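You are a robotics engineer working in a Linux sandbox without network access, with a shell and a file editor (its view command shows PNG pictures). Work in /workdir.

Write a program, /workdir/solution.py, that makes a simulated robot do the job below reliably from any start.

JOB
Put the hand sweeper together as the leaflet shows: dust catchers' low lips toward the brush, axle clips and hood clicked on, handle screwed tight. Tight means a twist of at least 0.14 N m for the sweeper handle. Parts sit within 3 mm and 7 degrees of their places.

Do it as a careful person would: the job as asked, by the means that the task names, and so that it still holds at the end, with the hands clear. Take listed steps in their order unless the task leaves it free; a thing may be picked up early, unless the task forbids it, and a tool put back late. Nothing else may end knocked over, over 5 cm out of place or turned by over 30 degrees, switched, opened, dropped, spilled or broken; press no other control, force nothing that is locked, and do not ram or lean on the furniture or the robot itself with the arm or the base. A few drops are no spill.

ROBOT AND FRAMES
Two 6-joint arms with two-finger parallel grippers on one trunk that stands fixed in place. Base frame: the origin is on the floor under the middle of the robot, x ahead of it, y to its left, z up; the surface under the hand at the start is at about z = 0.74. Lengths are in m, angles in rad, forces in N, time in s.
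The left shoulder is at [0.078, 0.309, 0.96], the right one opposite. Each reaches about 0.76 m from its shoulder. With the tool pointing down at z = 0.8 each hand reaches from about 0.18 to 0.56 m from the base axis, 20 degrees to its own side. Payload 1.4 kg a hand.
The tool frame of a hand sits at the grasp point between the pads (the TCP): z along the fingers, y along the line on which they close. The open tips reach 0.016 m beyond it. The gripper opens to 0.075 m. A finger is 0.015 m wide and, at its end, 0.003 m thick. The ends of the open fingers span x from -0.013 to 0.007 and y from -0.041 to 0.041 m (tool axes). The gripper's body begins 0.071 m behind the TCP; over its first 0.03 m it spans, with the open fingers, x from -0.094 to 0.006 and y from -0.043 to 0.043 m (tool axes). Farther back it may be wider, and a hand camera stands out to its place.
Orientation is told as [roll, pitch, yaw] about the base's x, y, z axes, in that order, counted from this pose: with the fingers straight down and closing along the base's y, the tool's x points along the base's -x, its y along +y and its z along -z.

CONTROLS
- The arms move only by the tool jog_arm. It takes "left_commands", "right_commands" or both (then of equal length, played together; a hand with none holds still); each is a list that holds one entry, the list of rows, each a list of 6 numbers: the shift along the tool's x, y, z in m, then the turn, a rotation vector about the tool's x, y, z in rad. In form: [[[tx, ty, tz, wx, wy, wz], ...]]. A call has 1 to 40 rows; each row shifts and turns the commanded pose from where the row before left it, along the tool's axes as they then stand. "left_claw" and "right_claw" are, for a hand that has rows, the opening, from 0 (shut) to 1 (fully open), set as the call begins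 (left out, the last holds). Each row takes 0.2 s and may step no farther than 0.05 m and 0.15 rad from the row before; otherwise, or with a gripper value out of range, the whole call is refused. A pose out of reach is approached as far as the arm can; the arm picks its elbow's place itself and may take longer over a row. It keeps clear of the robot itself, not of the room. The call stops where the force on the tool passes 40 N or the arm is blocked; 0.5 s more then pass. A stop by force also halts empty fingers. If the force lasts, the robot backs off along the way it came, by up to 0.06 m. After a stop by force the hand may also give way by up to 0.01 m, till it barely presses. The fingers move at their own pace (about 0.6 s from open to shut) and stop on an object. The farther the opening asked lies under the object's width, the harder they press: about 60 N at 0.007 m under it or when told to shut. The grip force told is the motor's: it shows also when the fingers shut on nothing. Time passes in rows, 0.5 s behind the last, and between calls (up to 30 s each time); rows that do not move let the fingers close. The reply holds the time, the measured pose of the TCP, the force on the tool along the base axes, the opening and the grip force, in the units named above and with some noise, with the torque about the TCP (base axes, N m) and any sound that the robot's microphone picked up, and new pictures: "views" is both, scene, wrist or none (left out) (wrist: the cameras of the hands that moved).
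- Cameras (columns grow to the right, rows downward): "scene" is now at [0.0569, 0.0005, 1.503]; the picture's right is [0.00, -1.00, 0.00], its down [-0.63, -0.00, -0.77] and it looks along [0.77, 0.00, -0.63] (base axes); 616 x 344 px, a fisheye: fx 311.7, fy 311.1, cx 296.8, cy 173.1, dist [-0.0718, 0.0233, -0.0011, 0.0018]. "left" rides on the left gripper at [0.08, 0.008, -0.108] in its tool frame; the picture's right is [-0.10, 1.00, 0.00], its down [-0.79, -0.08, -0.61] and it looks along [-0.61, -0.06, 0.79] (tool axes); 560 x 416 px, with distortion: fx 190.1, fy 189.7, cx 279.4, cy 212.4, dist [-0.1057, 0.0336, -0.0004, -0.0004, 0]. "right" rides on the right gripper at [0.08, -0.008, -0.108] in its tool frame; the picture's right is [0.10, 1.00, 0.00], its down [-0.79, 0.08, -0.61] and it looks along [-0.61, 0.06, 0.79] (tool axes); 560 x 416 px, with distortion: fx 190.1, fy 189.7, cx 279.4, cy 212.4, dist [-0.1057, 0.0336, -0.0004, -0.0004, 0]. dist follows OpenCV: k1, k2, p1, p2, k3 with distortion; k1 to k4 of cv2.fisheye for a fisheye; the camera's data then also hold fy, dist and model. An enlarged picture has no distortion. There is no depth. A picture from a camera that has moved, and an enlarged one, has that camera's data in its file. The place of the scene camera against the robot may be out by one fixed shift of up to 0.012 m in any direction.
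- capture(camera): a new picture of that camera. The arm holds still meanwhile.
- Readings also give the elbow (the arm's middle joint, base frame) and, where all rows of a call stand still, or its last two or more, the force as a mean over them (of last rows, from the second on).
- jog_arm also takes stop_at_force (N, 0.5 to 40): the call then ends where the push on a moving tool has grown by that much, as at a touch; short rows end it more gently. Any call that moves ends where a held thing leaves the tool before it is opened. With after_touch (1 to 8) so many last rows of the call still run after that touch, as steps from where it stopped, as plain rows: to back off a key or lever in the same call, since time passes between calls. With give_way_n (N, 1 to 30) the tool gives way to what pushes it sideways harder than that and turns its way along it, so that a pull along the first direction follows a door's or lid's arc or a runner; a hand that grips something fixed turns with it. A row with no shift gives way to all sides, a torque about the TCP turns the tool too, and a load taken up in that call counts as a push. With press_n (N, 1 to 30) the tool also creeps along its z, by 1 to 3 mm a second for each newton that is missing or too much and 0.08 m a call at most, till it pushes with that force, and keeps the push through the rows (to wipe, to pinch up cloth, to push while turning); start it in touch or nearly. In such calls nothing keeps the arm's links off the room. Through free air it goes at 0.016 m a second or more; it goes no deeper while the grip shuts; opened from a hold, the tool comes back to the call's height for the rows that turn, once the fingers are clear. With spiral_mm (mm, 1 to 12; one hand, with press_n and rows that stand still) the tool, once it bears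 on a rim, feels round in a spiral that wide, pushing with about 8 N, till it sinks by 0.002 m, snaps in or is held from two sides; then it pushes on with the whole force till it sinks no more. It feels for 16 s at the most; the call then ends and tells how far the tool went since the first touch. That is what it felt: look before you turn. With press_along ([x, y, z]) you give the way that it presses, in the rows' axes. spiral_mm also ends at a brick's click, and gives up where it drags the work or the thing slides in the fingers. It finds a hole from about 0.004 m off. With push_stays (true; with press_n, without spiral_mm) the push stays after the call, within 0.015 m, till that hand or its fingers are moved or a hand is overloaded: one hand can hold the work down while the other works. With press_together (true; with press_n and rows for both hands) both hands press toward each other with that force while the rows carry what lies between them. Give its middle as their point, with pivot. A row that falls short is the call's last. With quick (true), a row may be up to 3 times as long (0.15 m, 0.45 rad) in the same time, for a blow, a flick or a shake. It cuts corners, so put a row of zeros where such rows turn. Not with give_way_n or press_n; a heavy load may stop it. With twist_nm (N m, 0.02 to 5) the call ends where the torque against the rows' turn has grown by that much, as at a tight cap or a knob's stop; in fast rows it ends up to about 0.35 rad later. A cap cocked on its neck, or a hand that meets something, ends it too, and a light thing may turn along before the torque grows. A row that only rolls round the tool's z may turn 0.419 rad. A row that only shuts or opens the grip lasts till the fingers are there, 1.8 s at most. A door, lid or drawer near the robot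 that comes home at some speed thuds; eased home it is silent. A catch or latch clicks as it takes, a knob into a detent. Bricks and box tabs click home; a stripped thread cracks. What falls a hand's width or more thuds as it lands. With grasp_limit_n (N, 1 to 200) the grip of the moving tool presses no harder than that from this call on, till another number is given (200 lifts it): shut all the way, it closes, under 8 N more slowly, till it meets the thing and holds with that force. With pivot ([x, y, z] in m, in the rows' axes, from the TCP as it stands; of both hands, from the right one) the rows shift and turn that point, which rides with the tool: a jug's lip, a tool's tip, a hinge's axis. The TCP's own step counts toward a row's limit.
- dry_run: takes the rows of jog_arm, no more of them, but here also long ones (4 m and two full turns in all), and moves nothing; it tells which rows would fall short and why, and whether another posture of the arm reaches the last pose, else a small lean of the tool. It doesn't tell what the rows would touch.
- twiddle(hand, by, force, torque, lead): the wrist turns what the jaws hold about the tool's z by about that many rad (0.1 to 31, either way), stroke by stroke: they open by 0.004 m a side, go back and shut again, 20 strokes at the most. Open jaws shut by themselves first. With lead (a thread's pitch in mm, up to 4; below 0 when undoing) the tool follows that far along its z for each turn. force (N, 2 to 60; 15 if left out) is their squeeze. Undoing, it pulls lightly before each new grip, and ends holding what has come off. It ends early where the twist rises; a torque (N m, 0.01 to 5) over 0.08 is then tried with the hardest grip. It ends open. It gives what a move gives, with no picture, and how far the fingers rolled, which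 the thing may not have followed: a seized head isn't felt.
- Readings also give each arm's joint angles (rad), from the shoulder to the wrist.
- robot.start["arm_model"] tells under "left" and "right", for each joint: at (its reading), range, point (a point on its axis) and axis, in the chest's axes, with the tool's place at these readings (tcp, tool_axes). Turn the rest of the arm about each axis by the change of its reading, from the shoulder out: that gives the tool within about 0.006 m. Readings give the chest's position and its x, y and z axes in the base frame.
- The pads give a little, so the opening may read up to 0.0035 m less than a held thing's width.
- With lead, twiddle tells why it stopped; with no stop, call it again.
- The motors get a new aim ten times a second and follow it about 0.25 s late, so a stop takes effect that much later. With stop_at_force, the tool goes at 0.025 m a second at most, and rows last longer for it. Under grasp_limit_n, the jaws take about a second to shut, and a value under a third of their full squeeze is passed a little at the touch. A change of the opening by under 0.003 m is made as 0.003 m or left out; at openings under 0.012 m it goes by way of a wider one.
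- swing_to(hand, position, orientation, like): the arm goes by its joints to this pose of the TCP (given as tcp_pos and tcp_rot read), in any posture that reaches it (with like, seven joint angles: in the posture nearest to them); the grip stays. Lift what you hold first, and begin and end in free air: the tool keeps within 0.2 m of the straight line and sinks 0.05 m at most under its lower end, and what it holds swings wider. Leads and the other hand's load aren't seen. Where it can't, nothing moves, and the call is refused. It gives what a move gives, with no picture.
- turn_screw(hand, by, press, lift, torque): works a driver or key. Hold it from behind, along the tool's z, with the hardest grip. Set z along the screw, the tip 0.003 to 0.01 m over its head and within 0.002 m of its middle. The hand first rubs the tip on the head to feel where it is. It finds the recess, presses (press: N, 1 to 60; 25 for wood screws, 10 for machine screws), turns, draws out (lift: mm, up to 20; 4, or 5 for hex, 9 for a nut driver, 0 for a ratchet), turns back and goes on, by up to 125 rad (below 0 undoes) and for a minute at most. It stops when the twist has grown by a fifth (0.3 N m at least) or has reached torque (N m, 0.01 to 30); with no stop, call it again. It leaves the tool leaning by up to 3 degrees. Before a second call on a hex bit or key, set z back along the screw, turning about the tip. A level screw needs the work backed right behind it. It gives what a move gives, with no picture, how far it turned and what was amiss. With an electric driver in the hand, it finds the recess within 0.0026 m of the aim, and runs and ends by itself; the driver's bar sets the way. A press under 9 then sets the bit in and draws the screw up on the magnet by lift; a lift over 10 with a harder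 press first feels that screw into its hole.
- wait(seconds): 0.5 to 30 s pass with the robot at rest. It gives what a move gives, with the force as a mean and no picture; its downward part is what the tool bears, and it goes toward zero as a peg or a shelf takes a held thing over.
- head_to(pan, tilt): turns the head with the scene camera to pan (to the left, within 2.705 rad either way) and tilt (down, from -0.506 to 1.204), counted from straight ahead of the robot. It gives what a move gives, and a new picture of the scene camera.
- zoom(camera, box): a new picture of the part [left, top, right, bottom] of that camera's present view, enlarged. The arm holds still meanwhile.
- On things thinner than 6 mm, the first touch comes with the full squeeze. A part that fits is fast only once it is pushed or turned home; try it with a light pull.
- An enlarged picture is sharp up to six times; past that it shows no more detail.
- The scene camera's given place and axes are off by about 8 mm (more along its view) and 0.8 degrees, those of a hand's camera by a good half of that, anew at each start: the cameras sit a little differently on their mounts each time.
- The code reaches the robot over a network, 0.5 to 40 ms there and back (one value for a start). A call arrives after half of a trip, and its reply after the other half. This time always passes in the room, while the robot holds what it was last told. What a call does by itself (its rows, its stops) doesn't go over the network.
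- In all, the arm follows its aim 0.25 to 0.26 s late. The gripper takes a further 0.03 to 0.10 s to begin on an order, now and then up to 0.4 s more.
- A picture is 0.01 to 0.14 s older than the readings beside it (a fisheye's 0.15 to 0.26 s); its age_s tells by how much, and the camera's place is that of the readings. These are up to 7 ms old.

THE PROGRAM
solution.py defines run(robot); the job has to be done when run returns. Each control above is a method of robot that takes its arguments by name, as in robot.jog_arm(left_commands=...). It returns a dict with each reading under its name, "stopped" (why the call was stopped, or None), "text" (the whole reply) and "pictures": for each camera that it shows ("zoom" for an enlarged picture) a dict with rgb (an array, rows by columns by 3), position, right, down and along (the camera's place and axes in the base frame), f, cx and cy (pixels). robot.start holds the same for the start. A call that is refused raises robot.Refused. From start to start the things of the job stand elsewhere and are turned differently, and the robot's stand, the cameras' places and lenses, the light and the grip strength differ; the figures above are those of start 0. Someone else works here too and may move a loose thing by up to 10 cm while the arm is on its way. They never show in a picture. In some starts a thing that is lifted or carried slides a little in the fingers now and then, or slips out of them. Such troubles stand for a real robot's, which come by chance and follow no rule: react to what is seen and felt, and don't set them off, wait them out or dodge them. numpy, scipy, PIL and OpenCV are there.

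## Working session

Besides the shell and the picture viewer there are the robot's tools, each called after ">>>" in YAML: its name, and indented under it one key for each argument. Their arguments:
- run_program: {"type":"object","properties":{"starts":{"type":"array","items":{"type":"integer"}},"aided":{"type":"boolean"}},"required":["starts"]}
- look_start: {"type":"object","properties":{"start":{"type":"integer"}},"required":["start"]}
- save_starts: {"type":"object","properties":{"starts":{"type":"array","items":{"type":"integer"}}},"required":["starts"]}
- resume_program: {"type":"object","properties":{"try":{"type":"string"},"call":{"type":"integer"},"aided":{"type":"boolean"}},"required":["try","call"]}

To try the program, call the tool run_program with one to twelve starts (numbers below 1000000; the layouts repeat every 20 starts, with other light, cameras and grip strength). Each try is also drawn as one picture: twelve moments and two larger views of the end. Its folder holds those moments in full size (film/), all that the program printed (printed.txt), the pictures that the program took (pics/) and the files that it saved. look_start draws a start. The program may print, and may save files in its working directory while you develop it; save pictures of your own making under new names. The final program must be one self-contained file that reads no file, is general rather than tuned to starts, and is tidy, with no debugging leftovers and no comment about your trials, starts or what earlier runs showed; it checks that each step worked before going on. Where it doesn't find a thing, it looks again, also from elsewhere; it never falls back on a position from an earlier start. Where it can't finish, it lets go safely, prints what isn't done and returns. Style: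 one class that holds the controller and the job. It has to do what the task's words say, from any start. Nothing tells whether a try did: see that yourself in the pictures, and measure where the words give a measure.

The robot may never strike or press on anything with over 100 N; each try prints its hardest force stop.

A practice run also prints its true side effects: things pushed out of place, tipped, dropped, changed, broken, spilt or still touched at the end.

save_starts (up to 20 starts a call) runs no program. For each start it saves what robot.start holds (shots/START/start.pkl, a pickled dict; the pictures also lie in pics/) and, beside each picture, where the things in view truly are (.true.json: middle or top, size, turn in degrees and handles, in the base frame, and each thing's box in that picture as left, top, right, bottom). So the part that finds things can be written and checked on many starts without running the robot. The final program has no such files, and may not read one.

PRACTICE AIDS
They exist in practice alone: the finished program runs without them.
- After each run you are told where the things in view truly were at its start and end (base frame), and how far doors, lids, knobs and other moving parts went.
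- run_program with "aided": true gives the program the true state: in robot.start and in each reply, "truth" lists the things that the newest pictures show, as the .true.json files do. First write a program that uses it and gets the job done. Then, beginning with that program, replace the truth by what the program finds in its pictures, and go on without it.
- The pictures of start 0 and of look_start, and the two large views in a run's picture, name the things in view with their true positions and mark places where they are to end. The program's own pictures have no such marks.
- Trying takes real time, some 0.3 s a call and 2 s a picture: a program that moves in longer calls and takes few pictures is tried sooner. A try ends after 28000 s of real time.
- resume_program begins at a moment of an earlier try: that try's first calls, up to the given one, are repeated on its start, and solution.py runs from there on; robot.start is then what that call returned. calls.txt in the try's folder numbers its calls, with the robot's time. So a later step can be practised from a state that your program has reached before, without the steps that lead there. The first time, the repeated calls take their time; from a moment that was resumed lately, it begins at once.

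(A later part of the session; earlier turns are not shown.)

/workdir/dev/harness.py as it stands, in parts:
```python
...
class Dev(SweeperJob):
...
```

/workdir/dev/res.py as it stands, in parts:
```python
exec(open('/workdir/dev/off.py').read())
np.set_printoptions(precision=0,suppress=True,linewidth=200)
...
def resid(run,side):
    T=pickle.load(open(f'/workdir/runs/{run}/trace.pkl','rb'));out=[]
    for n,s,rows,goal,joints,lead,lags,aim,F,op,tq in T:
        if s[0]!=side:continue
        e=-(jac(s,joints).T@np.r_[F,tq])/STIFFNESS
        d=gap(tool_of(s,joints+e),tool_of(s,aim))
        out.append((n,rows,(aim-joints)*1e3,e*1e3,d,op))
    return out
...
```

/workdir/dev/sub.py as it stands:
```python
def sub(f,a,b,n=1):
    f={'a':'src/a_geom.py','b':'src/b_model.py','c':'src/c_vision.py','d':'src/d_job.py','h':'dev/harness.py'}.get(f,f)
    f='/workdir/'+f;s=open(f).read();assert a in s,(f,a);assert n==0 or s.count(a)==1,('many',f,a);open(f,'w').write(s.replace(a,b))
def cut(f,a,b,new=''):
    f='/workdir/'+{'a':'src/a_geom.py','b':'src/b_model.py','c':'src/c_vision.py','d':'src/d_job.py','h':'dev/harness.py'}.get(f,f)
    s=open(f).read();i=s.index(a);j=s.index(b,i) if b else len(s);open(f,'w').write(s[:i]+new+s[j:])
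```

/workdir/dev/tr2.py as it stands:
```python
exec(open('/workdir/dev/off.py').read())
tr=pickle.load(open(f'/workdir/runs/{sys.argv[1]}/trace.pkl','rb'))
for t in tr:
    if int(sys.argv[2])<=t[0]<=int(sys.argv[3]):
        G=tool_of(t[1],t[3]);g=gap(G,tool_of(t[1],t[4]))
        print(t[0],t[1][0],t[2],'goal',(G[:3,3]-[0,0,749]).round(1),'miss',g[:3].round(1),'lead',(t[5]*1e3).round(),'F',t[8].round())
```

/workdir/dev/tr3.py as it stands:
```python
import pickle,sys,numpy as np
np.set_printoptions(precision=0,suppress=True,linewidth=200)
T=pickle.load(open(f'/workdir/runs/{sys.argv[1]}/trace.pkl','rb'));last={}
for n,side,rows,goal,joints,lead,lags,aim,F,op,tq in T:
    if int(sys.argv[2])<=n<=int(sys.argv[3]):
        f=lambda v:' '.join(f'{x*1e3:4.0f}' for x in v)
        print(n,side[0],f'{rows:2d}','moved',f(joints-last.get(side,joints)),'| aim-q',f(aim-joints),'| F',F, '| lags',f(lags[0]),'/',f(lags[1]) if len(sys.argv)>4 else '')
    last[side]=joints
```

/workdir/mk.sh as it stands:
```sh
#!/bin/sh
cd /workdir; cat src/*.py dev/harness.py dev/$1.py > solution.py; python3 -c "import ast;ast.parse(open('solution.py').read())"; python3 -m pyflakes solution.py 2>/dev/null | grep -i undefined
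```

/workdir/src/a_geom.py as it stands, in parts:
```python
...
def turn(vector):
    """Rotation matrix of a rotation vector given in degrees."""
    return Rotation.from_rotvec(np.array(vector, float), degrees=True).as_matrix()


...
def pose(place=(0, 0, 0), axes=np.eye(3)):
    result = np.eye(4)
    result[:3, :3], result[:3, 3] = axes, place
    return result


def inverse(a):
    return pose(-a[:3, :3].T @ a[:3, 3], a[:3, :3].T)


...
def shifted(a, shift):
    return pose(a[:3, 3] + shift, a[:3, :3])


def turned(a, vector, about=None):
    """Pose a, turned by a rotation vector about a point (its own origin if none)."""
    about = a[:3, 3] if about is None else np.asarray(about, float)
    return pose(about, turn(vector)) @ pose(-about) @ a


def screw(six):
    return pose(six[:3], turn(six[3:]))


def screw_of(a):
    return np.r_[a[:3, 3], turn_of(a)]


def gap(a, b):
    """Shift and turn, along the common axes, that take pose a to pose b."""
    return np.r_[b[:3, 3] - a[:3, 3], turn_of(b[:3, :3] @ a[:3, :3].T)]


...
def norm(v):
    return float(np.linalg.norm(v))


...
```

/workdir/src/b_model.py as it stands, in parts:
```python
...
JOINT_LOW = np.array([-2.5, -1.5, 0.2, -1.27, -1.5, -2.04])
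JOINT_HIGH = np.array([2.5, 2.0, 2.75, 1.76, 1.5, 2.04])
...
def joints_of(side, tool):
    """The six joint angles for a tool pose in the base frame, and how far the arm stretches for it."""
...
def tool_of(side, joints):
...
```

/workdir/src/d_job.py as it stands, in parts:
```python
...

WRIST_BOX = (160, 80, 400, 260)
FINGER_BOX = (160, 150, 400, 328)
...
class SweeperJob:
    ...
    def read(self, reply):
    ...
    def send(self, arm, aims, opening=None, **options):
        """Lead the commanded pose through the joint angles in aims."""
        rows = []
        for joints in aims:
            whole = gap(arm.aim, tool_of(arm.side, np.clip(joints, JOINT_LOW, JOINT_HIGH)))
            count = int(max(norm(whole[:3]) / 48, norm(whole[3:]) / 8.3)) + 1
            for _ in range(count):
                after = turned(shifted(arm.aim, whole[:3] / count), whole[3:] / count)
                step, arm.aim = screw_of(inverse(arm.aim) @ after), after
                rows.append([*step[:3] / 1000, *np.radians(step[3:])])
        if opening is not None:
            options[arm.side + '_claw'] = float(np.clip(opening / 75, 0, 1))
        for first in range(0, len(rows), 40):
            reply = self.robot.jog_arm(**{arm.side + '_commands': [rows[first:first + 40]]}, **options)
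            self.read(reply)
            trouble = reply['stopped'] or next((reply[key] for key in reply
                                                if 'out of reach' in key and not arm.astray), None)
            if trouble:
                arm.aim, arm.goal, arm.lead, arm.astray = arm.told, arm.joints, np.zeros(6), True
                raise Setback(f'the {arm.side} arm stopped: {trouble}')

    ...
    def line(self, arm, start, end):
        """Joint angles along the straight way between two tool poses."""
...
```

```bash
cd /workdir; cp /tmp/solution_037.py solution.py; grep -c "stops so far" runs/037_start22/log.txt; grep -n "stops so far\|TEXT\|jog_arm {" runs/037_start22/log.txt | head; python3 dev/tr3.py 037_start22 0 490 1 | grep " l " | awk 'NR%4==0 || $1>470' | cut -c1-200;  python3 dev/tr2.py 037_start22 196 206;  python3 dev/tr2.py 037_start22 404 413
```

```text
0
162:      #192 jog_arm {'heard': 'snap'}
447:      #510 jog_arm {'stopped': 'stopped in row 2 (left hand): the arm was blocked; the commanded pose is now the measured one'}
448:      #511 jog_arm {'stopped': 'stopped in row 6 (left hand): the arm was blocked; the commanded pose is now the measured one'}
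449:      #512 jog_arm {'stopped': 'stopped in row 6 (left hand): the arm was blocked; the commanded pose is now the measured one'}
450:      #513 jog_arm {'stopped': 'stopped in row 7 (left hand): the arm was blocked; the commanded pose is now the measured one'}
462:      #530 jog_arm {'heard': 'snap'}
605:      #699 jog_arm {'heard': 'snap'}
15 l  9 moved -317 -529 1126 -641  177  294 | aim-q   -8  -20   23  -18    5    3 | F [ 3. -0.  0.] | lags   -8  -11   -7   -6   -6   -7 /    9    9    8    6    6    5
21 l  6 moved    2  -93  -48  148   -1    0 | aim-q    3  -16   -8    3   -3    4 | F [-0. -0. -4.] | lags   -8  -13   -7  -10   -6   -7 /    9   11   10    6    5    5
29 l  1 moved    0    0    7  -11   -1    4 | aim-q   -7    6    8   -7    7    2 | F [-5.  1.  2.] | lags   -8  -13   -7  -11   -6   -7 /    9   10   11    6    5    5
34 l  3 moved    0   12   -2   -5   -2   -1 | aim-q   -0   11    3   -6    1   -0 | F [1. 0. 1.] | lags   -8  -13   -7  -11   -6   -7 /    9   10   11    6    5    5
38 l  3 moved    0    5    1  -14   -1   -0 | aim-q   -0   14   -0   -4    2    0 | F [-1. -0.  0.] | lags   -8  -13   -7  -11   -6   -7 /    9   10   11    6    5    5
42 l  2 moved    0    3   -5    3   -2   -0 | aim-q    0    1    3   -2    2    0 | F [ 2. -0.  1.] | lags   -8  -13   -7  -11   -6   -7 /    9   10   11    6    5    5
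49 l  7 moved   -5   56   45  -93   -4    5 | aim-q   -7   12    6  -10   -2    8 | F [-0. -0.  1.] | lags   -9  -11   -7  -12   -6   -7 /    9   11   10    6    5    7
55 l  2 moved    0   14   30  -38    5   -4 | aim-q    7   10    7   -6    3   -4 | F [ 2. -1.  0.] | lags   -9  -11   -7  -12   -6   -7 /    9   11   10    6    5    7
60 l  1 moved    0   -1    1   -1    2   -1 | aim-q    4    1    0   -1  -14    1 | F [ 1. -0. -1.] | lags   -9  -11   -7  -10   -6   -7 /    9   11   10    6    5    7
64 l  3 moved    0   -0    5  -14   -1   -1 | aim-q    4   17   -2    1    2    1 | F [3. 0. 1.] | lags   -9  -11   -7  -10   -6   -7 /    9   11   10    6    5    7
68 l  3 moved    0   13   -6  -16    0   -0 | aim-q    3    9    4  -14    1   -0 | F [ 1. -0.  0.] | lags   -9  -11   -7  -10   -6   -7 /    9   11   10    6    5    7
72 l  2 moved    0    0   -1   -0   -3    2 | aim-q    4    2    0    0    2   -2 | F [ 3. -1.  0.] | lags   -9  -11   -7  -10   -6   -7 /    9   11   10    6    5    7
79 l  7 moved   -1   62   31  -96    0    2 | aim-q   -5   13    6   -8   -9    2 | F [1. 2. 1.] | lags   -8  -11   -7  -11   -6   -7 /    9   12    8    6    6    5
85 l  2 moved    4   18   13  -31   -0   -2 | aim-q    8   16    2   -7   10   -6 | F [ 0. -0.  1.] | lags   -8  -11   -7  -10   -6   -7 /    9   13    8    6    6    5
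90 l  3 moved    0   10    2  -15   -1   -1 | aim-q    3   15   -1   -8   -0    0 | F [-1.  1.  1.] | lags   -8  -11   -7   -9   -6   -7 /    9   14    6    6    6    5
94 l  3 moved    0   10    0  -14    2    1 | aim-q    3   19   -0  -12   -2   -2 | F [-3.  1.  2.] | lags   -8  -11   -7   -9   -6   -7 /    9   14    6    6    6    5
99 l  7 moved    1 -426  493  315 -194  102 | aim-q   10  -17    9   15   -6    9 | F [ 1. -1. -0.] | lags   -8  -11   -7   -9   -6   -7 /    9   14    6    6    6    5
105 l  6 moved    0  -64  -36  107   -0    0 | aim-q    5  -18   -9    5    1    0 | F [-0. -1. -2.] | lags   -8  -13   -7   -9   -6   -7 /    9   13    7    8    6    5
112 l  1 moved    0    0   -0    0    1    2 | aim-q    4    0    1   -1    6    3 | F [1. 0. 0.] | lags   -8  -13   -7   -9   -6   -7 /    9   14    8    8    6    5
116 l  3 moved    0   17    1   -9   -2    1 | aim-q    3   11   -5   -4    2   -2 | F [-3.  2.  0.] | lags   -8  -13   -7   -9   -6   -7 /    9   14    8    8    6    5
120 l  1 moved    0   -0   -4    3    1    1 | aim-q    3    0    4   -3   -1   -1 | F [ 3. -2.  0.] | lags   -8  -13   -7   -9   -6   -7 /    9   14    8    8    6    5
126 l  2 moved    0   41   13  -48   -1    4 | aim-q   -9   17    9  -12   -7    7 | F [ 0. -0.  2.] | lags   -8  -13   -7   -7   -6   -7 /    9   16    6    8    6    5
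132 l 22 moved  629 -134  247  -87 -124 -679 | aim-q    6    4   12  -15   -5   -6 | F [ 0. -1.  1.] | lags   -8  -13   -7   -8   -6   -7 /    9   16    7    8    6    5
138 l  1 moved    0   -0   -1    0    0    1 | aim-q   -1   -2    0   -5  -11   -3 | F [-1.  0. -1.] | lags   -8  -13   -7  -11   -6   -7 /    9   13    8    8    6    5
142 l  3 moved    0    2   -0    1   -0    0 | aim-q   -0    9    0   -3    0   -3 | F [-0.  0.  0.] | lags   -8  -13   -7  -11   -6   -7 /    9   13    8    8    6    5
146 l  3 moved    0    9   -1   -9   -0   -1 | aim-q   -0   15   -3  -13   -1   -3 | F [-3.  0.  1.] | lags   -8  -13   -7  -11   -6   -7 /    9   13    8    8    6    5
151 l 17 moved -452  224 -412 -120  605 1529 | aim-q   -8   17    8   -6   10    6 | F [ 1. -0.  1.] | lags   -8  -13   -7  -11   -6   -7 /    9   13    8    8    6    5
157 l  6 moved    0  -40  -32   85   -7   -4 | aim-q    2  -19  -13   12    1   -5 | F [-1.  1. -1.] | lags   -8  -13   -8  -10   -6   -7 /    9   14    8    9    6    5
163 l  2 moved   -0    0   -1    1   -0    0 | aim-q   -3    1    3   -6   -1   -3 | F [-1.  0.  1.] | lags   -8  -13   -8  -10   -6   -7 /    9   12   10    9    6    5
169 l  7 moved   -0   67   32  -94    0    1 | aim-q    1    8   -1    1    8   -1 | F [-2.  1.  0.] | lags   -8  -13   -8   -7   -6   -7 /    9   12    8    9    6    5
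173 l  4 moved  -17 -118  -19  140    5   18 | aim-q  -10  -14  -10    5    9    5 | F [-0.  0. -1.] | lags   -8  -13   -8   -7   -6   -7 /    9   12    8    9    6    5
179 l  6 moved   -1   53   29  -79    3    1 | aim-q   -8    8    6   -4   -3   -2 | F [-0.  0.  1.] | lags   -9  -13   -9   -7   -6   -7 /    9   10    8    8    6    6
185 l  2 moved    3   18   11  -29   -8   -4 | aim-q   10   15  -12    5   -5   -6 | F [-3.  0.  1.] | lags   -9  -13   -9   -5   -6   -7 /    9   10    6    8    6    6
190 l  3 moved    0   16   -3   -2   -2   -1 | aim-q    4   13  -14    7    2    0 | F [-7.  1.  0.] | lags   -9  -13   -9   -3   -6   -7 /    9   10    4    8    6    6
194 l  1 moved    1   -1    3   -1   -0   -0 | aim-q    3    1   -3    1    0    0 | F [-2. -0.  1.] | lags   -9  -13   -9   -3   -6   -7 /    9   10    4    8    6    6
474 l 21 moved -797  658  217 -1477 -1250 1600 | aim-q   -7   12  -24   22  -14   -7 | F [-2.  1.  2.] | lags   -9  -13   -9   -3   -6   -7 /    8   10    4    9    6    6
476 l  5 moved -128    4   60 -260   90  212 | aim-q   -8    1   -2   14    8   -7 | F [ 2.  0. -0.] | lags   -9  -13  -11   -1   -8   -7 /    8   10    4    9    6    4
478 l  1 moved  -14    2    2  -22    8   15 | aim-q   -5    7    0    8    9   -1 | F [-0.  1.  1.] | lags   -8  -13  -11    1   -8   -7 /    8   10    3    9    6    2
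480 l  6 moved  -48   10   19  -91   42   69 | aim-q  -11   12    2  -11   12   13 | F [1. 1. 2.] | lags   -8  -13  -11    3   -8   -7 /    8   10    3    9    6    1
481 l  3 moved   -2    0    4  -15   -2   15 | aim-q  -10   12   -3    5   13   -2 | F [-0.  1.  2.] | lags   -9  -13  -11    1   -8   -7 /    8   11    2    9    8    3
487 l 25 moved -142  299 -1156 1431 1237 -755 | aim-q   -7   24  -12    7   11  -12 | F [1. 1. 1.] | lags   -9  -13  -11    1   -8   -7 /    8   11    2    9    8    3
489 l  2 moved   -0    8   37  -37    2  -14 | aim-q    5   18  -23   15   12   -4 | F [ 0. -1.  1.] | lags   -9  -13  -11    2   -8   -7 /    8   11    0    9    8    3
196 l 7 goal [560.7 223.4  93. ] miss [-2.4  0.5 -4.8] lead [  1. -13.  -9.   8.  -0.  -1.] F [-0. -0. -1.]
197 l 17 goal [251.4 487.2 241.3] miss [-0.3 -0.1 -0.4] lead [  9. -13.  -9.   8.  -6.  -7.] F [ 1. -0. -1.]
198 r 19 goal [649.9 -97.8  65.1] miss [-0.2 -0.8  0.7] lead [ 8. 11. -8. -4.  6.  5.] F [-1. -1.  1.]
200 r 2 goal [652.6 -95.1  43.4] miss [-1.3 -2.1 -2. ] lead [ 8. 11. -7. -4. -6. -5.] F [-3. -2.  1.]
202 r 7 goal [652.6 -95.6  19.1] miss [-0.8 -0.5  1.5] lead [ 8. 11. -7. -6. -6. -5.] F [-4. -1.  1.]
203 r 1 goal [652.6 -95.6  19.1] miss [-1.8 -0.5 -0.1] lead [ 8. 11. -7. -6. -6. -5.] F [ 3. -1.  3.]
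204 r 8 goal [623.1 -95.4  19.4] miss [-0.9 -4.  -6.6] lead [  8. -10.   8.  -6.  -6.  -5.] F [4. 1. 0.]
205 r 8 goal [623.5 -95.3  59.7] miss [-0.8 -2.8 -5.1] lead [  7. -10.  -7.   6.  -5.  -5.] F [ 2.  2. -2.]
405 r 4 goal [629.8 -89.1  73.6] miss [2.8 1.2 2.6] lead [-8. 17.  3. -6.  5.  5.] F [1. 1. 2.]
407 r 3 goal [628.8 -88.6  41.3] miss [ 0.5 -0.6  0.5] lead [-6. 16.  5. -7.  5.  5.] F [-2.  0.  2.]
409 r 6 goal [628.2 -88.3  17.6] miss [ 0.9 -0.9  1.2] lead [-0. 16.  4. -7. -5. -5.] F [-1. -1.  1.]
410 r 1 goal [628.2 -88.3  17.6] miss [ 0.4 -1.4 -0.2] lead [-0. 16.  4. -7. -5. -5.] F [1. 0. 6.]
411 r 12 goal [583.  -88.9  18.1] miss [ 1.2 -4.3 -7. ] lead [  8. -10.   4.  -7.  -6.  -5.] F [4. 0. 0.]
412 r 8 goal [583.5 -88.9  58. ] miss [ 1.5 -0.7 -2.9] lead [  7. -10. -15.   7.  -5.  -4.] F [ 0.  0. -2.]
```

```bash
cd /workdir; cat > /tmp/t.py <<'E'
exec(open('/workdir/dev/off.py').read())
import glob
import matplotlib;matplotlib.use('Agg');import matplotlib.pyplot as plt
fig,ax=plt.subplots(6,4,figsize=(20,16));ax=ax.ravel()
k=0
for d in sorted(glob.glob('runs/037_start*')):
    T=pickle.load(open(d+'/trace.pkl','rb'))
    for side in ('left','right'):
        R=[];last=None
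        for n,s,rows,goal,joints,lead,lags,aim,F,op,tq in T:
            if s!=side:continue
            if last is not None and abs(joints[2]-last[2])>0.02:
                R.append((n,joints_of(s,tool_of(s,aim))[1],(aim-joints)[2]*1e3,np.sign(joints[2]-last[2])))
            last=joints
        R=np.array(R);a=ax[k];k+=1
        for sg,m in ((1,'^'),(-1,'v')):
            r=R[R[:,3]==sg];a.scatter(r[:,1],r[:,2],c=r[:,0],marker=m,s=18,cmap='jet',vmin=0,vmax=800)
        a.set_title(d[-7:]+' '+side);a.set_ylim(-45,45);a.set_xlim(250,520);a.grid()
plt.tight_layout();plt.savefig('/tmp/p.png',dpi=70)
E
python3 /tmp/t.py
```

```text
Traceback (most recent call last):
  File "/tmp/t.py", line 3, in <module>
    import matplotlib;matplotlib.use('Agg');import matplotlib.pyplot as plt
    ^^^^^^^^^^^^^^^^^
ModuleNotFoundError: No module named 'matplotlib'
```

```bash
cd /workdir; cat > dev/plot.py <<'E'
import numpy as np,cv2
def panel(title,pts,xl,yl,w=360,h=240,gx=None,gy=None):
    im=np.full((h,w,3),255,np.uint8)
    f=lambda x,y:(int((x-xl[0])/(xl[1]-xl[0])*w),int(h-(y-yl[0])/(yl[1]-yl[0])*h))
    for x in gx if gx is not None else []:cv2.line(im,f(x,yl[0]),f(x,yl[1]),(220,220,220));cv2.putText(im,str(x),(f(x,0)[0],h-3),0,.3,(0,0,0))
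    for y in gy if gy is not None else []:cv2.line(im,f(xl[0],y),f(xl[1],y),(220,220,220) if y else (120,120,120));cv2.putText(im,str(y),(1,f(0,y)[1]),0,.3,(0,0,0))
    for x,y,c,fill in pts:
        col=cv2.applyColorMap(np.uint8([[np.clip(c,0,1)*255]]),cv2.COLORMAP_JET)[0,0].tolist()
        cv2.circle(im,f(x,y),3,col,-1 if fill else 1,cv2.LINE_AA)
    cv2.putText(im,title,(30,14),0,.45,(0,0,0));cv2.rectangle(im,(0,0),(w-1,h-1),(0,0,0));return im
def grid(ims,cols,path):
    ims=ims+[np.full_like(ims[0],255)]*(-len(ims)%cols)
    cv2.imwrite(path,np.vstack([np.hstack(ims[i:i+cols]) for i in range(0,len(ims),cols)]))
E
cat > /tmp/t.py <<'E'
exec(open('/workdir/dev/off.py').read());exec(open('/workdir/dev/plot.py').read())
import glob
ims=[]
for d in sorted(glob.glob('runs/037_start*')):
    T=pickle.load(open(d+'/trace.pkl','rb'))
    for side in ('left','right'):
        R=[];last=None
        for n,s,rows,goal,joints,lead,lags,aim,F,op,tq in T:
            if s!=side:continue
            if last is not None and abs(joints[2]-last[2])>0.02:
                R.append((joints_of(s,tool_of(s,aim))[1],(aim-joints)[2]*1e3,n/700,joints[2]>last[2]))
            last=joints
        ims.append(panel(d[-7:]+' '+side,R,(250,520),(-45,45),gx=range(300,520,50),gy=range(-40,41,20),h=200))
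grid(ims,4,'/tmp/p.png')
E
python3 /tmp/t.py
```

```text
(no output)
```

View /tmp/p.png

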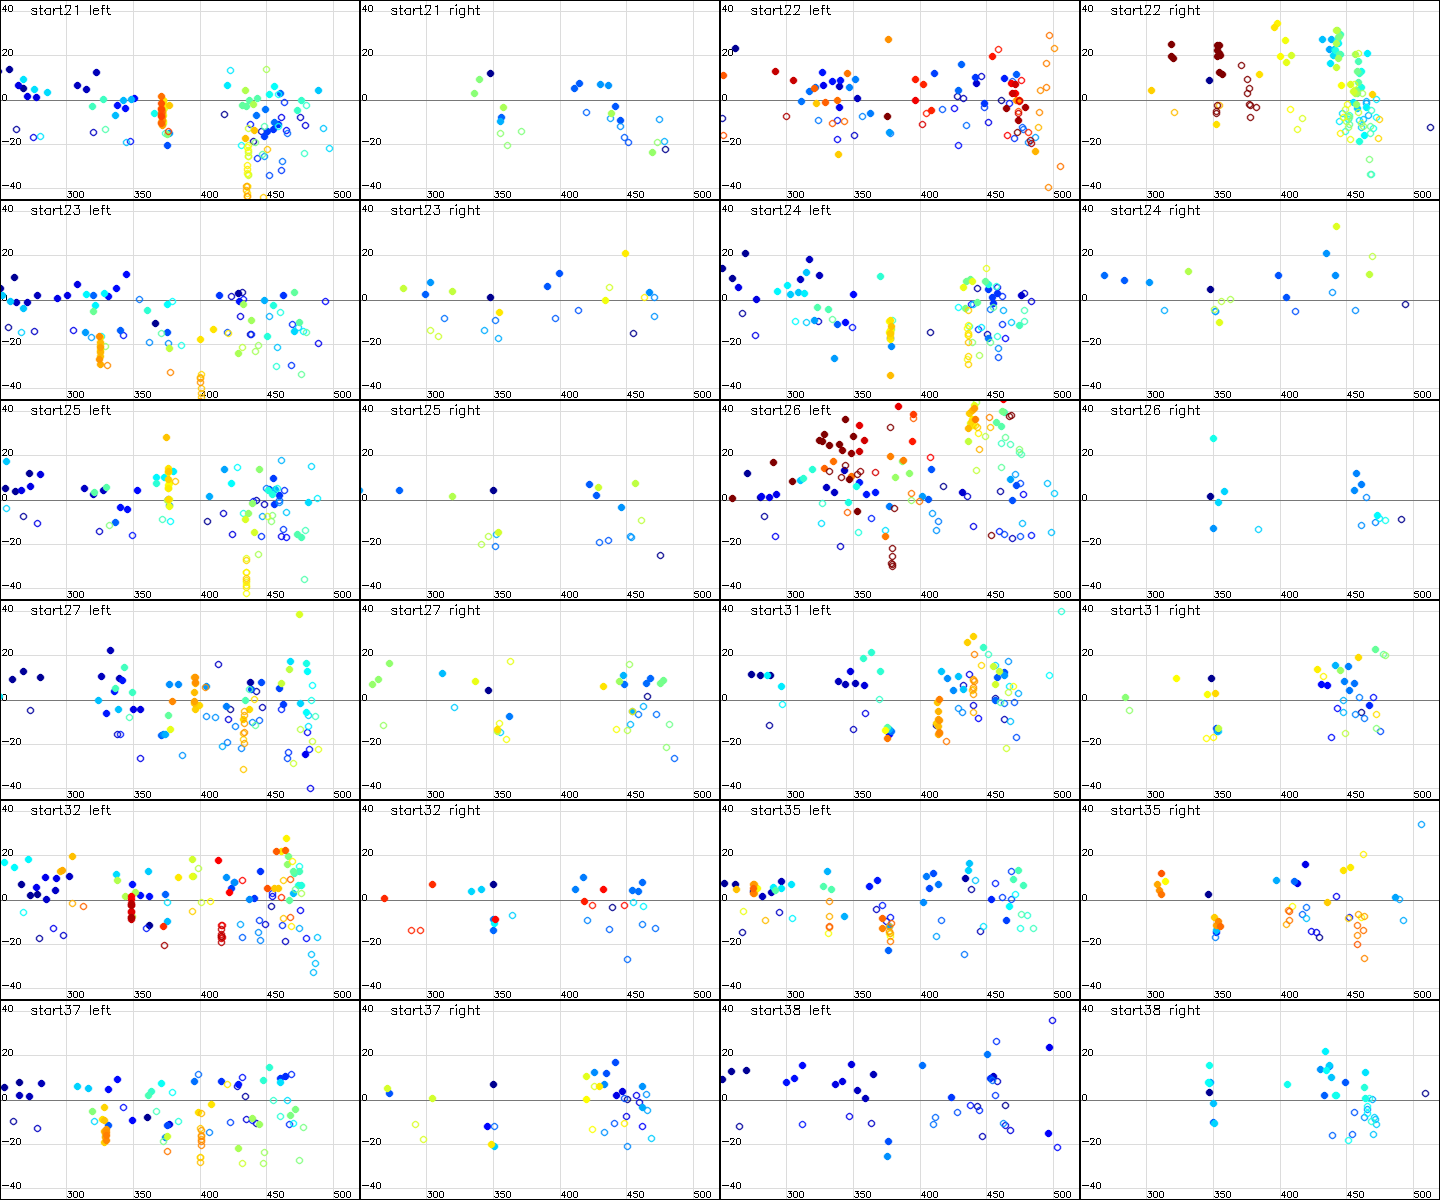

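```bash
cd /workdir; cat > dev/t3.py <<'E'
def run(robot):
    j=Dev(robot);a=j.left;rng=np.random.default_rng(0)
    q0=joints_of('left',pose((380,330,960),turn(-20*Y)@DOWN))[0]
    def go(q,n=6):
        s=joints_of('left',a.aim)[0];j.send(a,[s+(q-s)*(1-np.cos(np.pi*k/n))/2 for k in range(1,n+1)])
    def centre(name):
        go(q0,10);r=[]
        for s in (1,-1,1,-1):
            go(q0+s*.06,3);go(q0,8);r.append(joints_of('left',a.told)[0])
        print(name,gap(tool_of('left',q0),tool_of('left',np.mean(r,0))).round(2),'half band',((r[0]-r[1]+r[2]-r[3])*250).round(1))
    centre('start');centre('again')
    for k in range(60):go(q0+rng.normal(0,.01,6),1)
    centre('60 small calls')
    for k in range(20):go(q0+rng.normal(0,.25,6)*[1,.3,.5,1,1,3],10)
    centre('20 big calls')
    for st in (470,485,495,505,512):
        q=q0.copy();q[2]=math.acos((st**2-264**2-252.2**2)/(2*264*252.2));q[1]=1.45-q[2]/2;q[3]=q0[1:4].sum()-q[1]-q[2]
        for k in range(4):
            try:go(q,10);go(q,1);go(q0,10)
            except Setback as e:print(e)
        centre(f'stretch {st}')
E
./mk.sh t3; echo
```

```text
(no output)
```

>>> run_program:
  starts: [2,3]
  aided: true

```text
start 2: the program ran to its end; ended at 372 s after 219 calls; force stops 1, the hardest at 40 N; side effects: none; picture: runs/039_start2/film.png
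truly, at the start (base frame, m): brush roller middle [0.402, -0.117, 0.769], turned 0.0 degrees; sweeper wheel middle [0.412, 0.238, 0.769], turned 0.0 degrees; sweeper wheel middle [0.412, 0.178, 0.769], turned 0.0 degrees; sweeper wheel middle [0.412, 0.118, 0.769], turned 0.0 degrees; sweeper wheel middle [0.412, 0.058, 0.769], turned 0.0 degrees; brush comb middle [0.467, -0.117, 0.769], turned -90.0 degrees; brush comb middle [0.507, -0.117, 0.769], turned -90.0 degrees; dust catcher middle [0.4, 0.423, 0.772], turned -90.0 degrees; dust catcher middle [0.472, 0.423, 0.772], turned -90.0 degrees; axle clip middle [0.566, -0.064, 0.759], turned -24.0 degrees; axle clip middle [0.661, -0.092, 0.753], turned -168.0 degrees; sweeper hood middle [0.594, 0.423, 0.777], turned -90.0 degrees; sweeper handle middle [0.647, -0.217, 0.82], turned -90.0 degrees
truly, at the end (base frame, m): brush roller middle [0.402, -0.117, 0.769], turned 0.0 degrees; sweeper wheel middle [0.412, 0.238, 0.769], turned 0.0 degrees; sweeper wheel middle [0.412, 0.178, 0.769], turned 0.0 degrees; sweeper wheel middle [0.412, 0.118, 0.769], turned 0.0 degrees; sweeper wheel middle [0.412, 0.058, 0.769], turned 0.0 degrees; brush comb middle [0.467, -0.117, 0.769], turned -90.0 degrees; brush comb middle [0.507, -0.117, 0.769], turned -90.0 degrees; dust catcher middle [0.4, 0.423, 0.772], turned -90.0 degrees; dust catcher middle [0.472, 0.423, 0.772], turned -90.0 degrees; axle clip middle [0.566, -0.064, 0.759], turned -24.0 degrees; axle clip middle [0.661, -0.092, 0.753], turned -168.0 degrees; sweeper hood middle [0.661, 0.413, 0.777], turned -87.0 degrees; sweeper handle middle [0.647, -0.217, 0.82], turned -90.0 degrees; sweeper work board middle [0.522, 0.148, 0.756], turned -90.0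 degrees; sweeper frame middle [0.562, 0.148, 0.766], turned -90.0 degrees
start [-0.44 -0.93 -0.22 -0.04  0.18 -0.07] half band [ 4.  10.4  7.8  7.9  5.9  7.6]
again [ 1.1  -0.33  0.12  0.02 -0.04 -0.07] half band [7.7 9.9 8.6 8.4 5.  4.6]
60 small calls [ 0.65 -0.47 -0.79  0.11  0.21 -0.07] half band [ 5.  10.2 10.9  6.5  5.9  7.6]
20 big calls [ 1.42 -0.72 -1.32  0.04  0.2  -0.19] half band [4.8 9.9 9.7 6.  5.9 6.2]
stretch 470 [ 1.56 -1.35 -0.7   0.08  0.19 -0.19] half band [5.1 8.2 9.1 7.6 5.4 5.7]
stretch 485 [ 2.64 -1.55  0.25  0.16 -0.07 -0.32] half band [ 4.9 11.4  7.1  8.2  7.6  7. ]
stretch 495 [ 2.81 -1.49 -0.07  0.25 -0.02 -0.21] half band [6.7 8.7 8.9 8.1 5.5 4.4]
stretch 505 [ 2.42 -2.7  -0.91  0.2   0.16 -0.35] half band [ 4.2 10.2  9.5  7.6  6.6  7.8]
the left arm stopped: stopped in row 12 (left hand): the force on the tool passed its limit at 40 N (the readings are from after the stop); the commanded pose is now the measured one
stretch 512 [-3.02  0.58  0.25 -0.27  1.52 -0.  ] half band [ 4.9 10.8  6.1 10.1  5.6  7.3]

start 3: the program ran to its end; ended at 373 s after 221 calls; force stops 0; side effects: none; picture: runs/039_start3/film.png
truly, at the start (base frame, m): brush roller middle [0.302, -0.117, 0.769], turned 0.0 degrees; sweeper wheel middle [0.312, 0.238, 0.769], turned 0.0 degrees; sweeper wheel middle [0.312, 0.178, 0.769], turned 0.0 degrees; sweeper wheel middle [0.312, 0.118, 0.769], turned 0.0 degrees; sweeper wheel middle [0.312, 0.058, 0.769], turned 0.0 degrees; brush comb middle [0.367, -0.117, 0.769], turned -90.0 degrees; brush comb middle [0.407, -0.117, 0.769], turned -90.0 degrees; dust catcher middle [0.3, 0.423, 0.772], turned -90.0 degrees; dust catcher middle [0.372, 0.423, 0.772], turned -90.0 degrees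; axle clip middle [0.565, 0.071, 0.753], turned 176.0 degrees; axle clip middle [0.557, -0.122, 0.753], turned 26.0 degrees; sweeper hood middle [0.494, 0.423, 0.777], turned -90.0 degrees; sweeper handle middle [0.547, -0.217, 0.82], turned -90.0 degrees; sweeper work board middle [0.422, 0.148, 0.756], turned -90.0 degrees; sweeper frame middle [0.462, 0.148, 0.766], turned -90.0 degrees
truly, at the end (base frame, m): brush roller middle [0.302, -0.117, 0.769], turned 0.0 degrees; sweeper wheel middle [0.312, 0.238, 0.769], turned 0.0 degrees; sweeper wheel middle [0.312, 0.178, 0.769], turned 0.0 degrees; sweeper wheel middle [0.312, 0.118, 0.769], turned 0.0 degrees; sweeper wheel middle [0.312, 0.058, 0.769], turned 0.0 degrees; brush comb middle [0.367, -0.117, 0.769], turned -90.0 degrees; brush comb middle [0.407, -0.117, 0.769], turned -90.0 degrees; dust catcher middle [0.3, 0.423, 0.772], turned -90.0 degrees; dust catcher middle [0.372, 0.423, 0.772], turned -90.0 degrees; axle clip middle [0.565, 0.071, 0.753], turned 176.0 degrees; axle clip middle [0.557, -0.122, 0.753], turned 26.0 degrees; sweeper hood middle [0.484, 0.423, 0.777], turned -92.0 degrees; sweeper handle middle [0.547, -0.217, 0.82], turned -90.0 degrees; sweeper frame middle [0.462, 0.148, 0.766], turned -90.0 degrees; sweeper work board middle [0.422, 0.148, 0.756], turned -90.0 degrees; staff t-shirt middle [0.719, 0.255, 0.785], its own corners (two of the hem, then the upper outer ends) [[0.619, 0.297, 0.742], [0.652, 0.278, 0.741], [0.622, 0.215, 0.771], [0.623, 0.229, 0.744]], the middle of its top edge [0.778, 0.233, 0.818], 13% lying open
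start [-0.57  0.05 -0.75  0.04  0.22  0.04] half band [4.  9.5 8.2 8.9 3.7 6.9]
again [ 0.33 -0.13 -0.24  0.13  0.03 -0.05] half band [4.1 7.5 9.6 6.1 4.1 4.5]
60 small calls [ 0.81 -0.48 -0.9   0.12  0.22 -0.19] half band [ 2.6 10.4  7.4  8.1  5.3  5.8]
20 big calls [ 0.92 -0.43 -0.63  0.18  0.29 -0.14] half band [ 4.1 12.2  7.5  8.4  6.4  6.7]
stretch 470 [ 2.23 -0.8  -0.13  0.16  0.1  -0.15] half band [ 4.4 10.3  7.9  8.8  3.9  6.5]
stretch 485 [ 1.83 -0.93 -0.62  0.3   0.15 -0.22] half band [ 2.8 10.2  8.5  7.   4.8  6.6]
stretch 495 [ 2.18 -1.3  -1.35  0.19  0.3  -0.3 ] half band [ 4.1 11.5  4.9 10.5  5.2  6.1]
stretch 505 [ 2.51 -1.55 -0.48  0.23  0.13 -0.24] half band [ 4.  10.   8.4  8.1  4.4  7.3]
stretch 512 [ 3.89 -2.28  0.24  0.3  -0.01 -0.37] half band [ 3.8 11.1  7.1 10.5  2.6  5.3]
```

```bash
cd /workdir; sed -n 1,4p runs/039_start3/calls.txt | cut -c1-500; ls runs/039_start3; sed -n 1,75p src/a_geom.py
```

```text
1 2.6 s jog_arm
2 3.7 s jog_arm
3 5.9 s jog_arm
4 7.1 s jog_arm
calls.txt
ck
film
film.png
log.txt
ov
pics
printed.txt
solution.py
import collections
import contextlib
import functools
import itertools
import math
from types import SimpleNamespace

import cv2
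import numpy as np
from scipy.spatial.transform import Rotation

X, Y, Z = np.eye(3)


# ---------------------------------------------------------------- rigid motions

def turn(vector):
    """Rotation matrix of a rotation vector given in degrees."""
    return Rotation.from_rotvec(np.array(vector, float), degrees=True).as_matrix()


def turn_of(matrix):
    """Rotation vector, in degrees, of a rotation matrix or a pose."""
    return Rotation.from_matrix(matrix[:3, :3]).as_rotvec(degrees=True)


def pose(place=(0, 0, 0), axes=np.eye(3)):
    result = np.eye(4)
    result[:3, :3], result[:3, 3] = axes, place
    return result


def inverse(a):
    return pose(-a[:3, :3].T @ a[:3, 3], a[:3, :3].T)


def carry(a, points):
    return np.asarray(points, float) @ a[:3, :3].T + a[:3, 3]


def shifted(a, shift):
    return pose(a[:3, 3] + shift, a[:3, :3])


def turned(a, vector, about=None):
    """Pose a, turned by a rotation vector about a point (its own origin if none)."""
    about = a[:3, 3] if about is None else np.asarray(about, float)
    return pose(about, turn(vector)) @ pose(-about) @ a


def screw(six):
    return pose(six[:3], turn(six[3:]))


def screw_of(a):
    return np.r_[a[:3, 3], turn_of(a)]


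def gap(a, b):
    """Shift and turn, along the common axes, that take pose a to pose b."""
    return np.r_[b[:3, 3] - a[:3, 3], turn_of(b[:3, :3] @ a[:3, :3].T)]


def unit(v):
    v = np.asarray(v, float)
    return v / (np.linalg.norm(v, axis=-1, keepdims=True) + 1e-12)


def norm(v):
    return float(np.linalg.norm(v))


# ---------------------------------------------------------------- shapes

WOOD, GREY, YELLOW, BLUE, WHITE, RED, BLACK, STEEL, TABLE, OLIVE, UNKNOWN = range(11)
```

```bash
cd /workdir; cat > /tmp/ed.py <<'E'
exec(open('/workdir/dev/sub.py').read())
sub('d','''            whole = gap(arm.aim, tool_of(arm.side, np.clip(joints, JOINT_LOW, JOINT_HIGH)))
            count = int(max(norm(whole[:3]) / 48, norm(whole[3:]) / 8.3)) + 1
            for _ in range(count):
                after = turned(shifted(arm.aim, whole[:3] / count), whole[3:] / count)
                step, arm.aim = screw_of(inverse(arm.aim) @ after), after
                rows.append([*step[:3] / 1000, *np.radians(step[3:])])
''','''            end = tool_of(arm.side, np.clip(joints, JOINT_LOW, JOINT_HIGH))
            whole = gap(arm.aim, end)
            for count in range(int(max(norm(whole[:3]) / 48, norm(whole[3:]) / 8.3)) + 1, 0, -1):
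                row = np.round(screw_of(inverse(arm.aim) @ end) / count / ROW_UNITS, 4)
                arm.aim = arm.aim @ screw(row * ROW_UNITS)
                rows.append(row.tolist())
''')
sub('d','''WRIST_BOX =''','''ROW_UNITS = np.repeat([1000, math.degrees(1)], 3)
WRIST_BOX =''')
E
python3 /tmp/ed.py; sed -i 's/q\[1\]=1.45-q/q[1]=1.15-q/; s/q0=joints_of(.left.,pose((380,330,960)/q0=joints_of("left",pose((380,330,1020)/' dev/t3.py; ./mk.sh t3; echo
```

```text
(no output)
```

>>> run_program:
  starts: [3]
  aided: true

```text
start 3: the program ran to its end; ended at 366 s after 221 calls; force stops 0; side effects: none; picture: runs/040_start3/film.png
truly, at the start (base frame, m): brush roller middle [0.302, -0.117, 0.769], turned 0.0 degrees; sweeper wheel middle [0.312, 0.238, 0.769], turned 0.0 degrees; sweeper wheel middle [0.312, 0.178, 0.769], turned 0.0 degrees; sweeper wheel middle [0.312, 0.118, 0.769], turned 0.0 degrees; sweeper wheel middle [0.312, 0.058, 0.769], turned 0.0 degrees; brush comb middle [0.367, -0.117, 0.769], turned -90.0 degrees; brush comb middle [0.407, -0.117, 0.769], turned -90.0 degrees; dust catcher middle [0.3, 0.423, 0.772], turned -90.0 degrees; dust catcher middle [0.372, 0.423, 0.772], turned -90.0 degrees; axle clip middle [0.565, 0.071, 0.753], turned 176.0 degrees; axle clip middle [0.557, -0.122, 0.753], turned 26.0 degrees; sweeper hood middle [0.494, 0.423, 0.777], turned -90.0 degrees; sweeper handle middle [0.547, -0.217, 0.82], turned -90.0 degrees; sweeper work board middle [0.422, 0.148, 0.756], turned -90.0 degrees; sweeper frame middle [0.462, 0.148, 0.766], turned -90.0 degrees
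truly, at the end (base frame, m): brush roller middle [0.302, -0.117, 0.769], turned 0.0 degrees; sweeper wheel middle [0.312, 0.238, 0.769], turned 0.0 degrees; sweeper wheel middle [0.312, 0.178, 0.769], turned 0.0 degrees; sweeper wheel middle [0.312, 0.118, 0.769], turned 0.0 degrees; sweeper wheel middle [0.312, 0.058, 0.769], turned 0.0 degrees; brush comb middle [0.367, -0.117, 0.769], turned -90.0 degrees; brush comb middle [0.407, -0.117, 0.769], turned -90.0 degrees; dust catcher middle [0.3, 0.423, 0.772], turned -90.0 degrees; dust catcher middle [0.372, 0.423, 0.772], turned -90.0 degrees; axle clip middle [0.565, 0.071, 0.753], turned 176.0 degrees; axle clip middle [0.557, -0.122, 0.753], turned 26.0 degrees; sweeper hood middle [0.494, 0.423, 0.777], turned -90.0 degrees; sweeper handle middle [0.547, -0.217, 0.82], turned -90.0 degrees; sweeper frame middle [0.462, 0.148, 0.766], turned -90.0 degrees; sweeper work board middle [0.422, 0.148, 0.756], turned -90.0 degrees; staff t-shirt middle [0.719, 0.254, 0.786], its own corners (two of the hem, then the upper outer ends) [[0.621, 0.296, 0.742], [0.652, 0.278, 0.741], [0.621, 0.215, 0.771], [0.623, 0.228, 0.744]], the middle of its top edge [0.777, 0.233, 0.819], 12% lying open
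start [-0.09  0.37 -0.24 -0.1   0.16 -0.03] half band [ 3.7  7.9 10.5  6.5  5.3  5.1]
again [-0.56  0.5  -1.14 -0.08  0.23  0.05] half band [4.3 9.2 9.9 7.7 3.4 5.2]
60 small calls [-0.17  0.14 -1.24 -0.09  0.25  0.09] half band [ 3.4 10.1  8.6  7.3  3.3  5.8]
20 big calls [-0.08  0.34 -0.85 -0.23  0.05  0.01] half band [ 3.4 13.3  6.1 10.   5.5  5.2]
stretch 470 [-0.14  0.12 -1.07 -0.31  0.03  0.05] half band [5.2 9.1 9.4 7.8 2.  4.8]
stretch 485 [-0.21  0.17 -0.6  -0.3   0.02  0.17] half band [ 3.7 10.6  9.   8.2  6.1  6.7]
stretch 495 [-0.57  0.49 -1.91 -0.31  0.15  0.12] half band [3.3 9.9 7.8 7.  5.1 5.5]
stretch 505 [-0.    0.59 -0.59 -0.21 -0.1   0.2 ] half band [2.5 9.1 6.7 9.  5.2 6.4]
stretch 512 [ 0.39  0.51 -0.22 -0.36 -0.07  0.26] half band [ 3.7 11.9  2.7  8.2  5.5  5.9]
```

```bash
cd /workdir; cat > solution.py <<'E'
import numpy as np
def run(robot):
    def st(r): return np.round(np.r_[np.array(r['left_tcp_pos'])*1000,np.array(r['left_tcp_rot'])*1000],1)
    def trial(name, row, calls, n):
        r=robot.swing_to(hand='left',position=[0.33,0.35,1.0],orientation=[0,0,0])
        pre=np.sign(np.array(row[0]))*[.006,.006,.006,.03,.03,.03]
        r=robot.jog_arm(left_commands=[[pre.tolist()]]); a=st(r)
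        for k in range(calls): r=robot.jog_arm(left_commands=[row*n])
        print(name, 'expected', np.round(np.sum(row,0)*n*calls*1000,1), 'got', np.round(st(r)-a,1))
    trial('rot 4e-4',[[0,0,0,0,0,0.0004]],5,40)
    trial('rot 14e-5',[[0,0,0,0,0,0.00014]],15,40)
    trial('pos 14e-5',[[0,0.00014,0,0,0,0]],5,40)
    trial('pos 4e-5',[[0,0.00004,0,0,0,0]],10,40)
    trial('call rot 4e-4',[[0,0,0,0,0,0.0004]],100,1)
    trial('call pos 14e-5',[[0,0.00014,0,0,0,0]],100,1)
E
```

```text
(no output)
```

>>> run_program:
  starts: [3]
  aided: true

```text
start 3: the program ran to its end; ended at 455 s after 247 calls; force stops 0; side effects: none; picture: runs/041_start3/film.png
truly, at the start (base frame, m): brush roller middle [0.302, -0.117, 0.769], turned 0.0 degrees; sweeper wheel middle [0.312, 0.238, 0.769], turned 0.0 degrees; sweeper wheel middle [0.312, 0.178, 0.769], turned 0.0 degrees; sweeper wheel middle [0.312, 0.118, 0.769], turned 0.0 degrees; sweeper wheel middle [0.312, 0.058, 0.769], turned 0.0 degrees; brush comb middle [0.367, -0.117, 0.769], turned -90.0 degrees; brush comb middle [0.407, -0.117, 0.769], turned -90.0 degrees; dust catcher middle [0.3, 0.423, 0.772], turned -90.0 degrees; dust catcher middle [0.372, 0.423, 0.772], turned -90.0 degrees; axle clip middle [0.565, 0.071, 0.753], turned 176.0 degrees; axle clip middle [0.557, -0.122, 0.753], turned 26.0 degrees; sweeper hood middle [0.494, 0.423, 0.777], turned -90.0 degrees; sweeper handle middle [0.547, -0.217, 0.82], turned -90.0 degrees; sweeper work board middle [0.422, 0.148, 0.756], turned -90.0 degrees; sweeper frame middle [0.462, 0.148, 0.766], turned -90.0 degrees
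truly, at the end (base frame, m): brush roller middle [0.302, -0.117, 0.769], turned 0.0 degrees; sweeper wheel middle [0.312, 0.238, 0.769], turned 0.0 degrees; sweeper wheel middle [0.312, 0.178, 0.769], turned 0.0 degrees; sweeper wheel middle [0.312, 0.118, 0.769], turned 0.0 degrees; sweeper wheel middle [0.312, 0.058, 0.769], turned 0.0 degrees; brush comb middle [0.367, -0.117, 0.769], turned -90.0 degrees; brush comb middle [0.407, -0.117, 0.769], turned -90.0 degrees; dust catcher middle [0.3, 0.423, 0.772], turned -90.0 degrees; dust catcher middle [0.372, 0.423, 0.772], turned -90.0 degrees; axle clip middle [0.565, 0.071, 0.753], turned 176.0 degrees; axle clip middle [0.557, -0.122, 0.753], turned 26.0 degrees; sweeper hood middle [0.494, 0.423, 0.777], turned -90.0 degrees; sweeper handle middle [0.547, -0.217, 0.82], turned -90.0 degrees; sweeper frame middle [0.462, 0.148, 0.766], turned -90.0 degrees; sweeper work board middle [0.422, 0.148, 0.756], turned -90.0 degrees
rot 4e-4 expected [ 0.  0.  0.  0.  0. 80.] got [  0.3  -0.7   0.2   0.    5.  -68. ]
rot 14e-5 expected [ 0.  0.  0.  0.  0. 84.] got [   0.5    1.6   -0.2    0.     0.  -106. ]
pos 14e-5 expected [ 0. 28.  0.  0.  0.  0.] got [ 0.9 20.1  0.7  2.  -5.   2. ]
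pos 4e-5 expected [ 0. 16.  0.  0.  0.  0.] got [-0.6  0.9  0.1  0.   0.   1. ]
call rot 4e-4 expected [ 0.  0.  0.  0.  0. 40.] got [ -1.4  -0.7  -0.9  -1.    3.  -39. ]
call pos 14e-5 expected [ 0. 14.  0.  0.  0.  0.] got [ 1.1 11.6  1.9  2.  -9.   2. ]
```

```bash
cd /workdir; cat > /tmp/ed.py <<'E'
exec(open('/workdir/dev/sub.py').read())
sub('d','''                row = np.round(screw_of(inverse(arm.aim) @ end) / count / ROW_UNITS, 4)
                arm.aim = arm.aim @ screw(row * ROW_UNITS)
                rows.append(row.tolist())
''','''                step = np.round(screw_of(inverse(arm.aim) @ end) / count / ROW_GRAIN) * ROW_GRAIN
                arm.aim = arm.aim @ screw(step)
                rows.append([*step[:3] / 1000, *np.radians(step[3:])])
''')
sub('d','''ROW_UNITS = np.repeat([1000, math.degrees(1)], 3)
''','''ROW_GRAIN = np.repeat([0.1, 0.01], 3)  # The robot takes rows in whole steps of so many mm and degrees.
''')
E
python3 /tmp/ed.py; ./mk.sh t3; echo
```

```text
(no output)
```

>>> run_program:
  starts: [3]
  aided: true

```text
start 3: the program ran to its end; ended at 366 s after 221 calls; force stops 0; side effects: none; picture: runs/042_start3/film.png
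truly, at the start (base frame, m): brush roller middle [0.302, -0.117, 0.769], turned 0.0 degrees; sweeper wheel middle [0.312, 0.238, 0.769], turned 0.0 degrees; sweeper wheel middle [0.312, 0.178, 0.769], turned 0.0 degrees; sweeper wheel middle [0.312, 0.118, 0.769], turned 0.0 degrees; sweeper wheel middle [0.312, 0.058, 0.769], turned 0.0 degrees; brush comb middle [0.367, -0.117, 0.769], turned -90.0 degrees; brush comb middle [0.407, -0.117, 0.769], turned -90.0 degrees; dust catcher middle [0.3, 0.423, 0.772], turned -90.0 degrees; dust catcher middle [0.372, 0.423, 0.772], turned -90.0 degrees; axle clip middle [0.565, 0.071, 0.753], turned 176.0 degrees; axle clip middle [0.557, -0.122, 0.753], turned 26.0 degrees; sweeper hood middle [0.494, 0.423, 0.777], turned -90.0 degrees; sweeper handle middle [0.547, -0.217, 0.82], turned -90.0 degrees; sweeper work board middle [0.422, 0.148, 0.756], turned -90.0 degrees; sweeper frame middle [0.462, 0.148, 0.766], turned -90.0 degrees
truly, at the end (base frame, m): brush roller middle [0.302, -0.117, 0.769], turned 0.0 degrees; sweeper wheel middle [0.312, 0.238, 0.769], turned 0.0 degrees; sweeper wheel middle [0.312, 0.178, 0.769], turned 0.0 degrees; sweeper wheel middle [0.312, 0.118, 0.769], turned 0.0 degrees; sweeper wheel middle [0.312, 0.058, 0.769], turned 0.0 degrees; brush comb middle [0.367, -0.117, 0.769], turned -90.0 degrees; brush comb middle [0.407, -0.117, 0.769], turned -90.0 degrees; dust catcher middle [0.3, 0.423, 0.772], turned -90.0 degrees; dust catcher middle [0.372, 0.423, 0.772], turned -90.0 degrees; axle clip middle [0.565, 0.071, 0.753], turned 176.0 degrees; axle clip middle [0.557, -0.122, 0.753], turned 26.0 degrees; sweeper hood middle [0.494, 0.423, 0.777], turned -90.0 degrees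; sweeper handle middle [0.547, -0.217, 0.82], turned -90.0 degrees; sweeper frame middle [0.462, 0.148, 0.766], turned -90.0 degrees; sweeper work board middle [0.422, 0.148, 0.756], turned -90.0 degrees; staff t-shirt middle [0.719, 0.254, 0.786], its own corners (two of the hem, then the upper outer ends) [[0.621, 0.296, 0.742], [0.652, 0.278, 0.741], [0.621, 0.215, 0.771], [0.623, 0.228, 0.744]], the middle of its top edge [0.777, 0.233, 0.819], 12% lying open
start [-0.31  0.52 -0.6   0.07  0.28  0.06] half band [ 3.2  8.5 10.6  7.2  5.4  7.4]
again [-0.44  0.2  -0.73 -0.02  0.23  0.03] half band [ 4.7 10.9  7.3 10.   4.2  5.5]
60 small calls [-0.02  0.14 -0.41 -0.01  0.12  0.09] half band [ 4.  11.2  5.4  8.5  5.2  7.2]
20 big calls [-0.48  0.27 -1.09  0.11  0.23  0.02] half band [ 5.  11.3  8.9  6.7  3.1  4.3]
stretch 470 [ 0.37  0.16 -0.3   0.07 -0.07 -0.01] half band [2.8 9.3 5.4 8.2 5.7 7.6]
stretch 485 [-0.74  0.69 -1.02  0.1   0.29  0.08] half band [4.  9.9 9.4 7.4 4.1 6.4]
stretch 495 [-0.09  0.67 -1.16 -0.01  0.13  0.04] half band [ 4.  12.6  4.6  9.2  4.9  5.9]
stretch 505 [-0.68  0.61 -1.18  0.14  0.38  0.08] half band [2.5 8.5 6.7 7.4 5.4 6.3]
stretch 512 [-0.39  0.09 -0.69  0.02  0.32 -0.  ] half band [ 4.5 11.3  6.2  9.2  4.1  5. ]
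```

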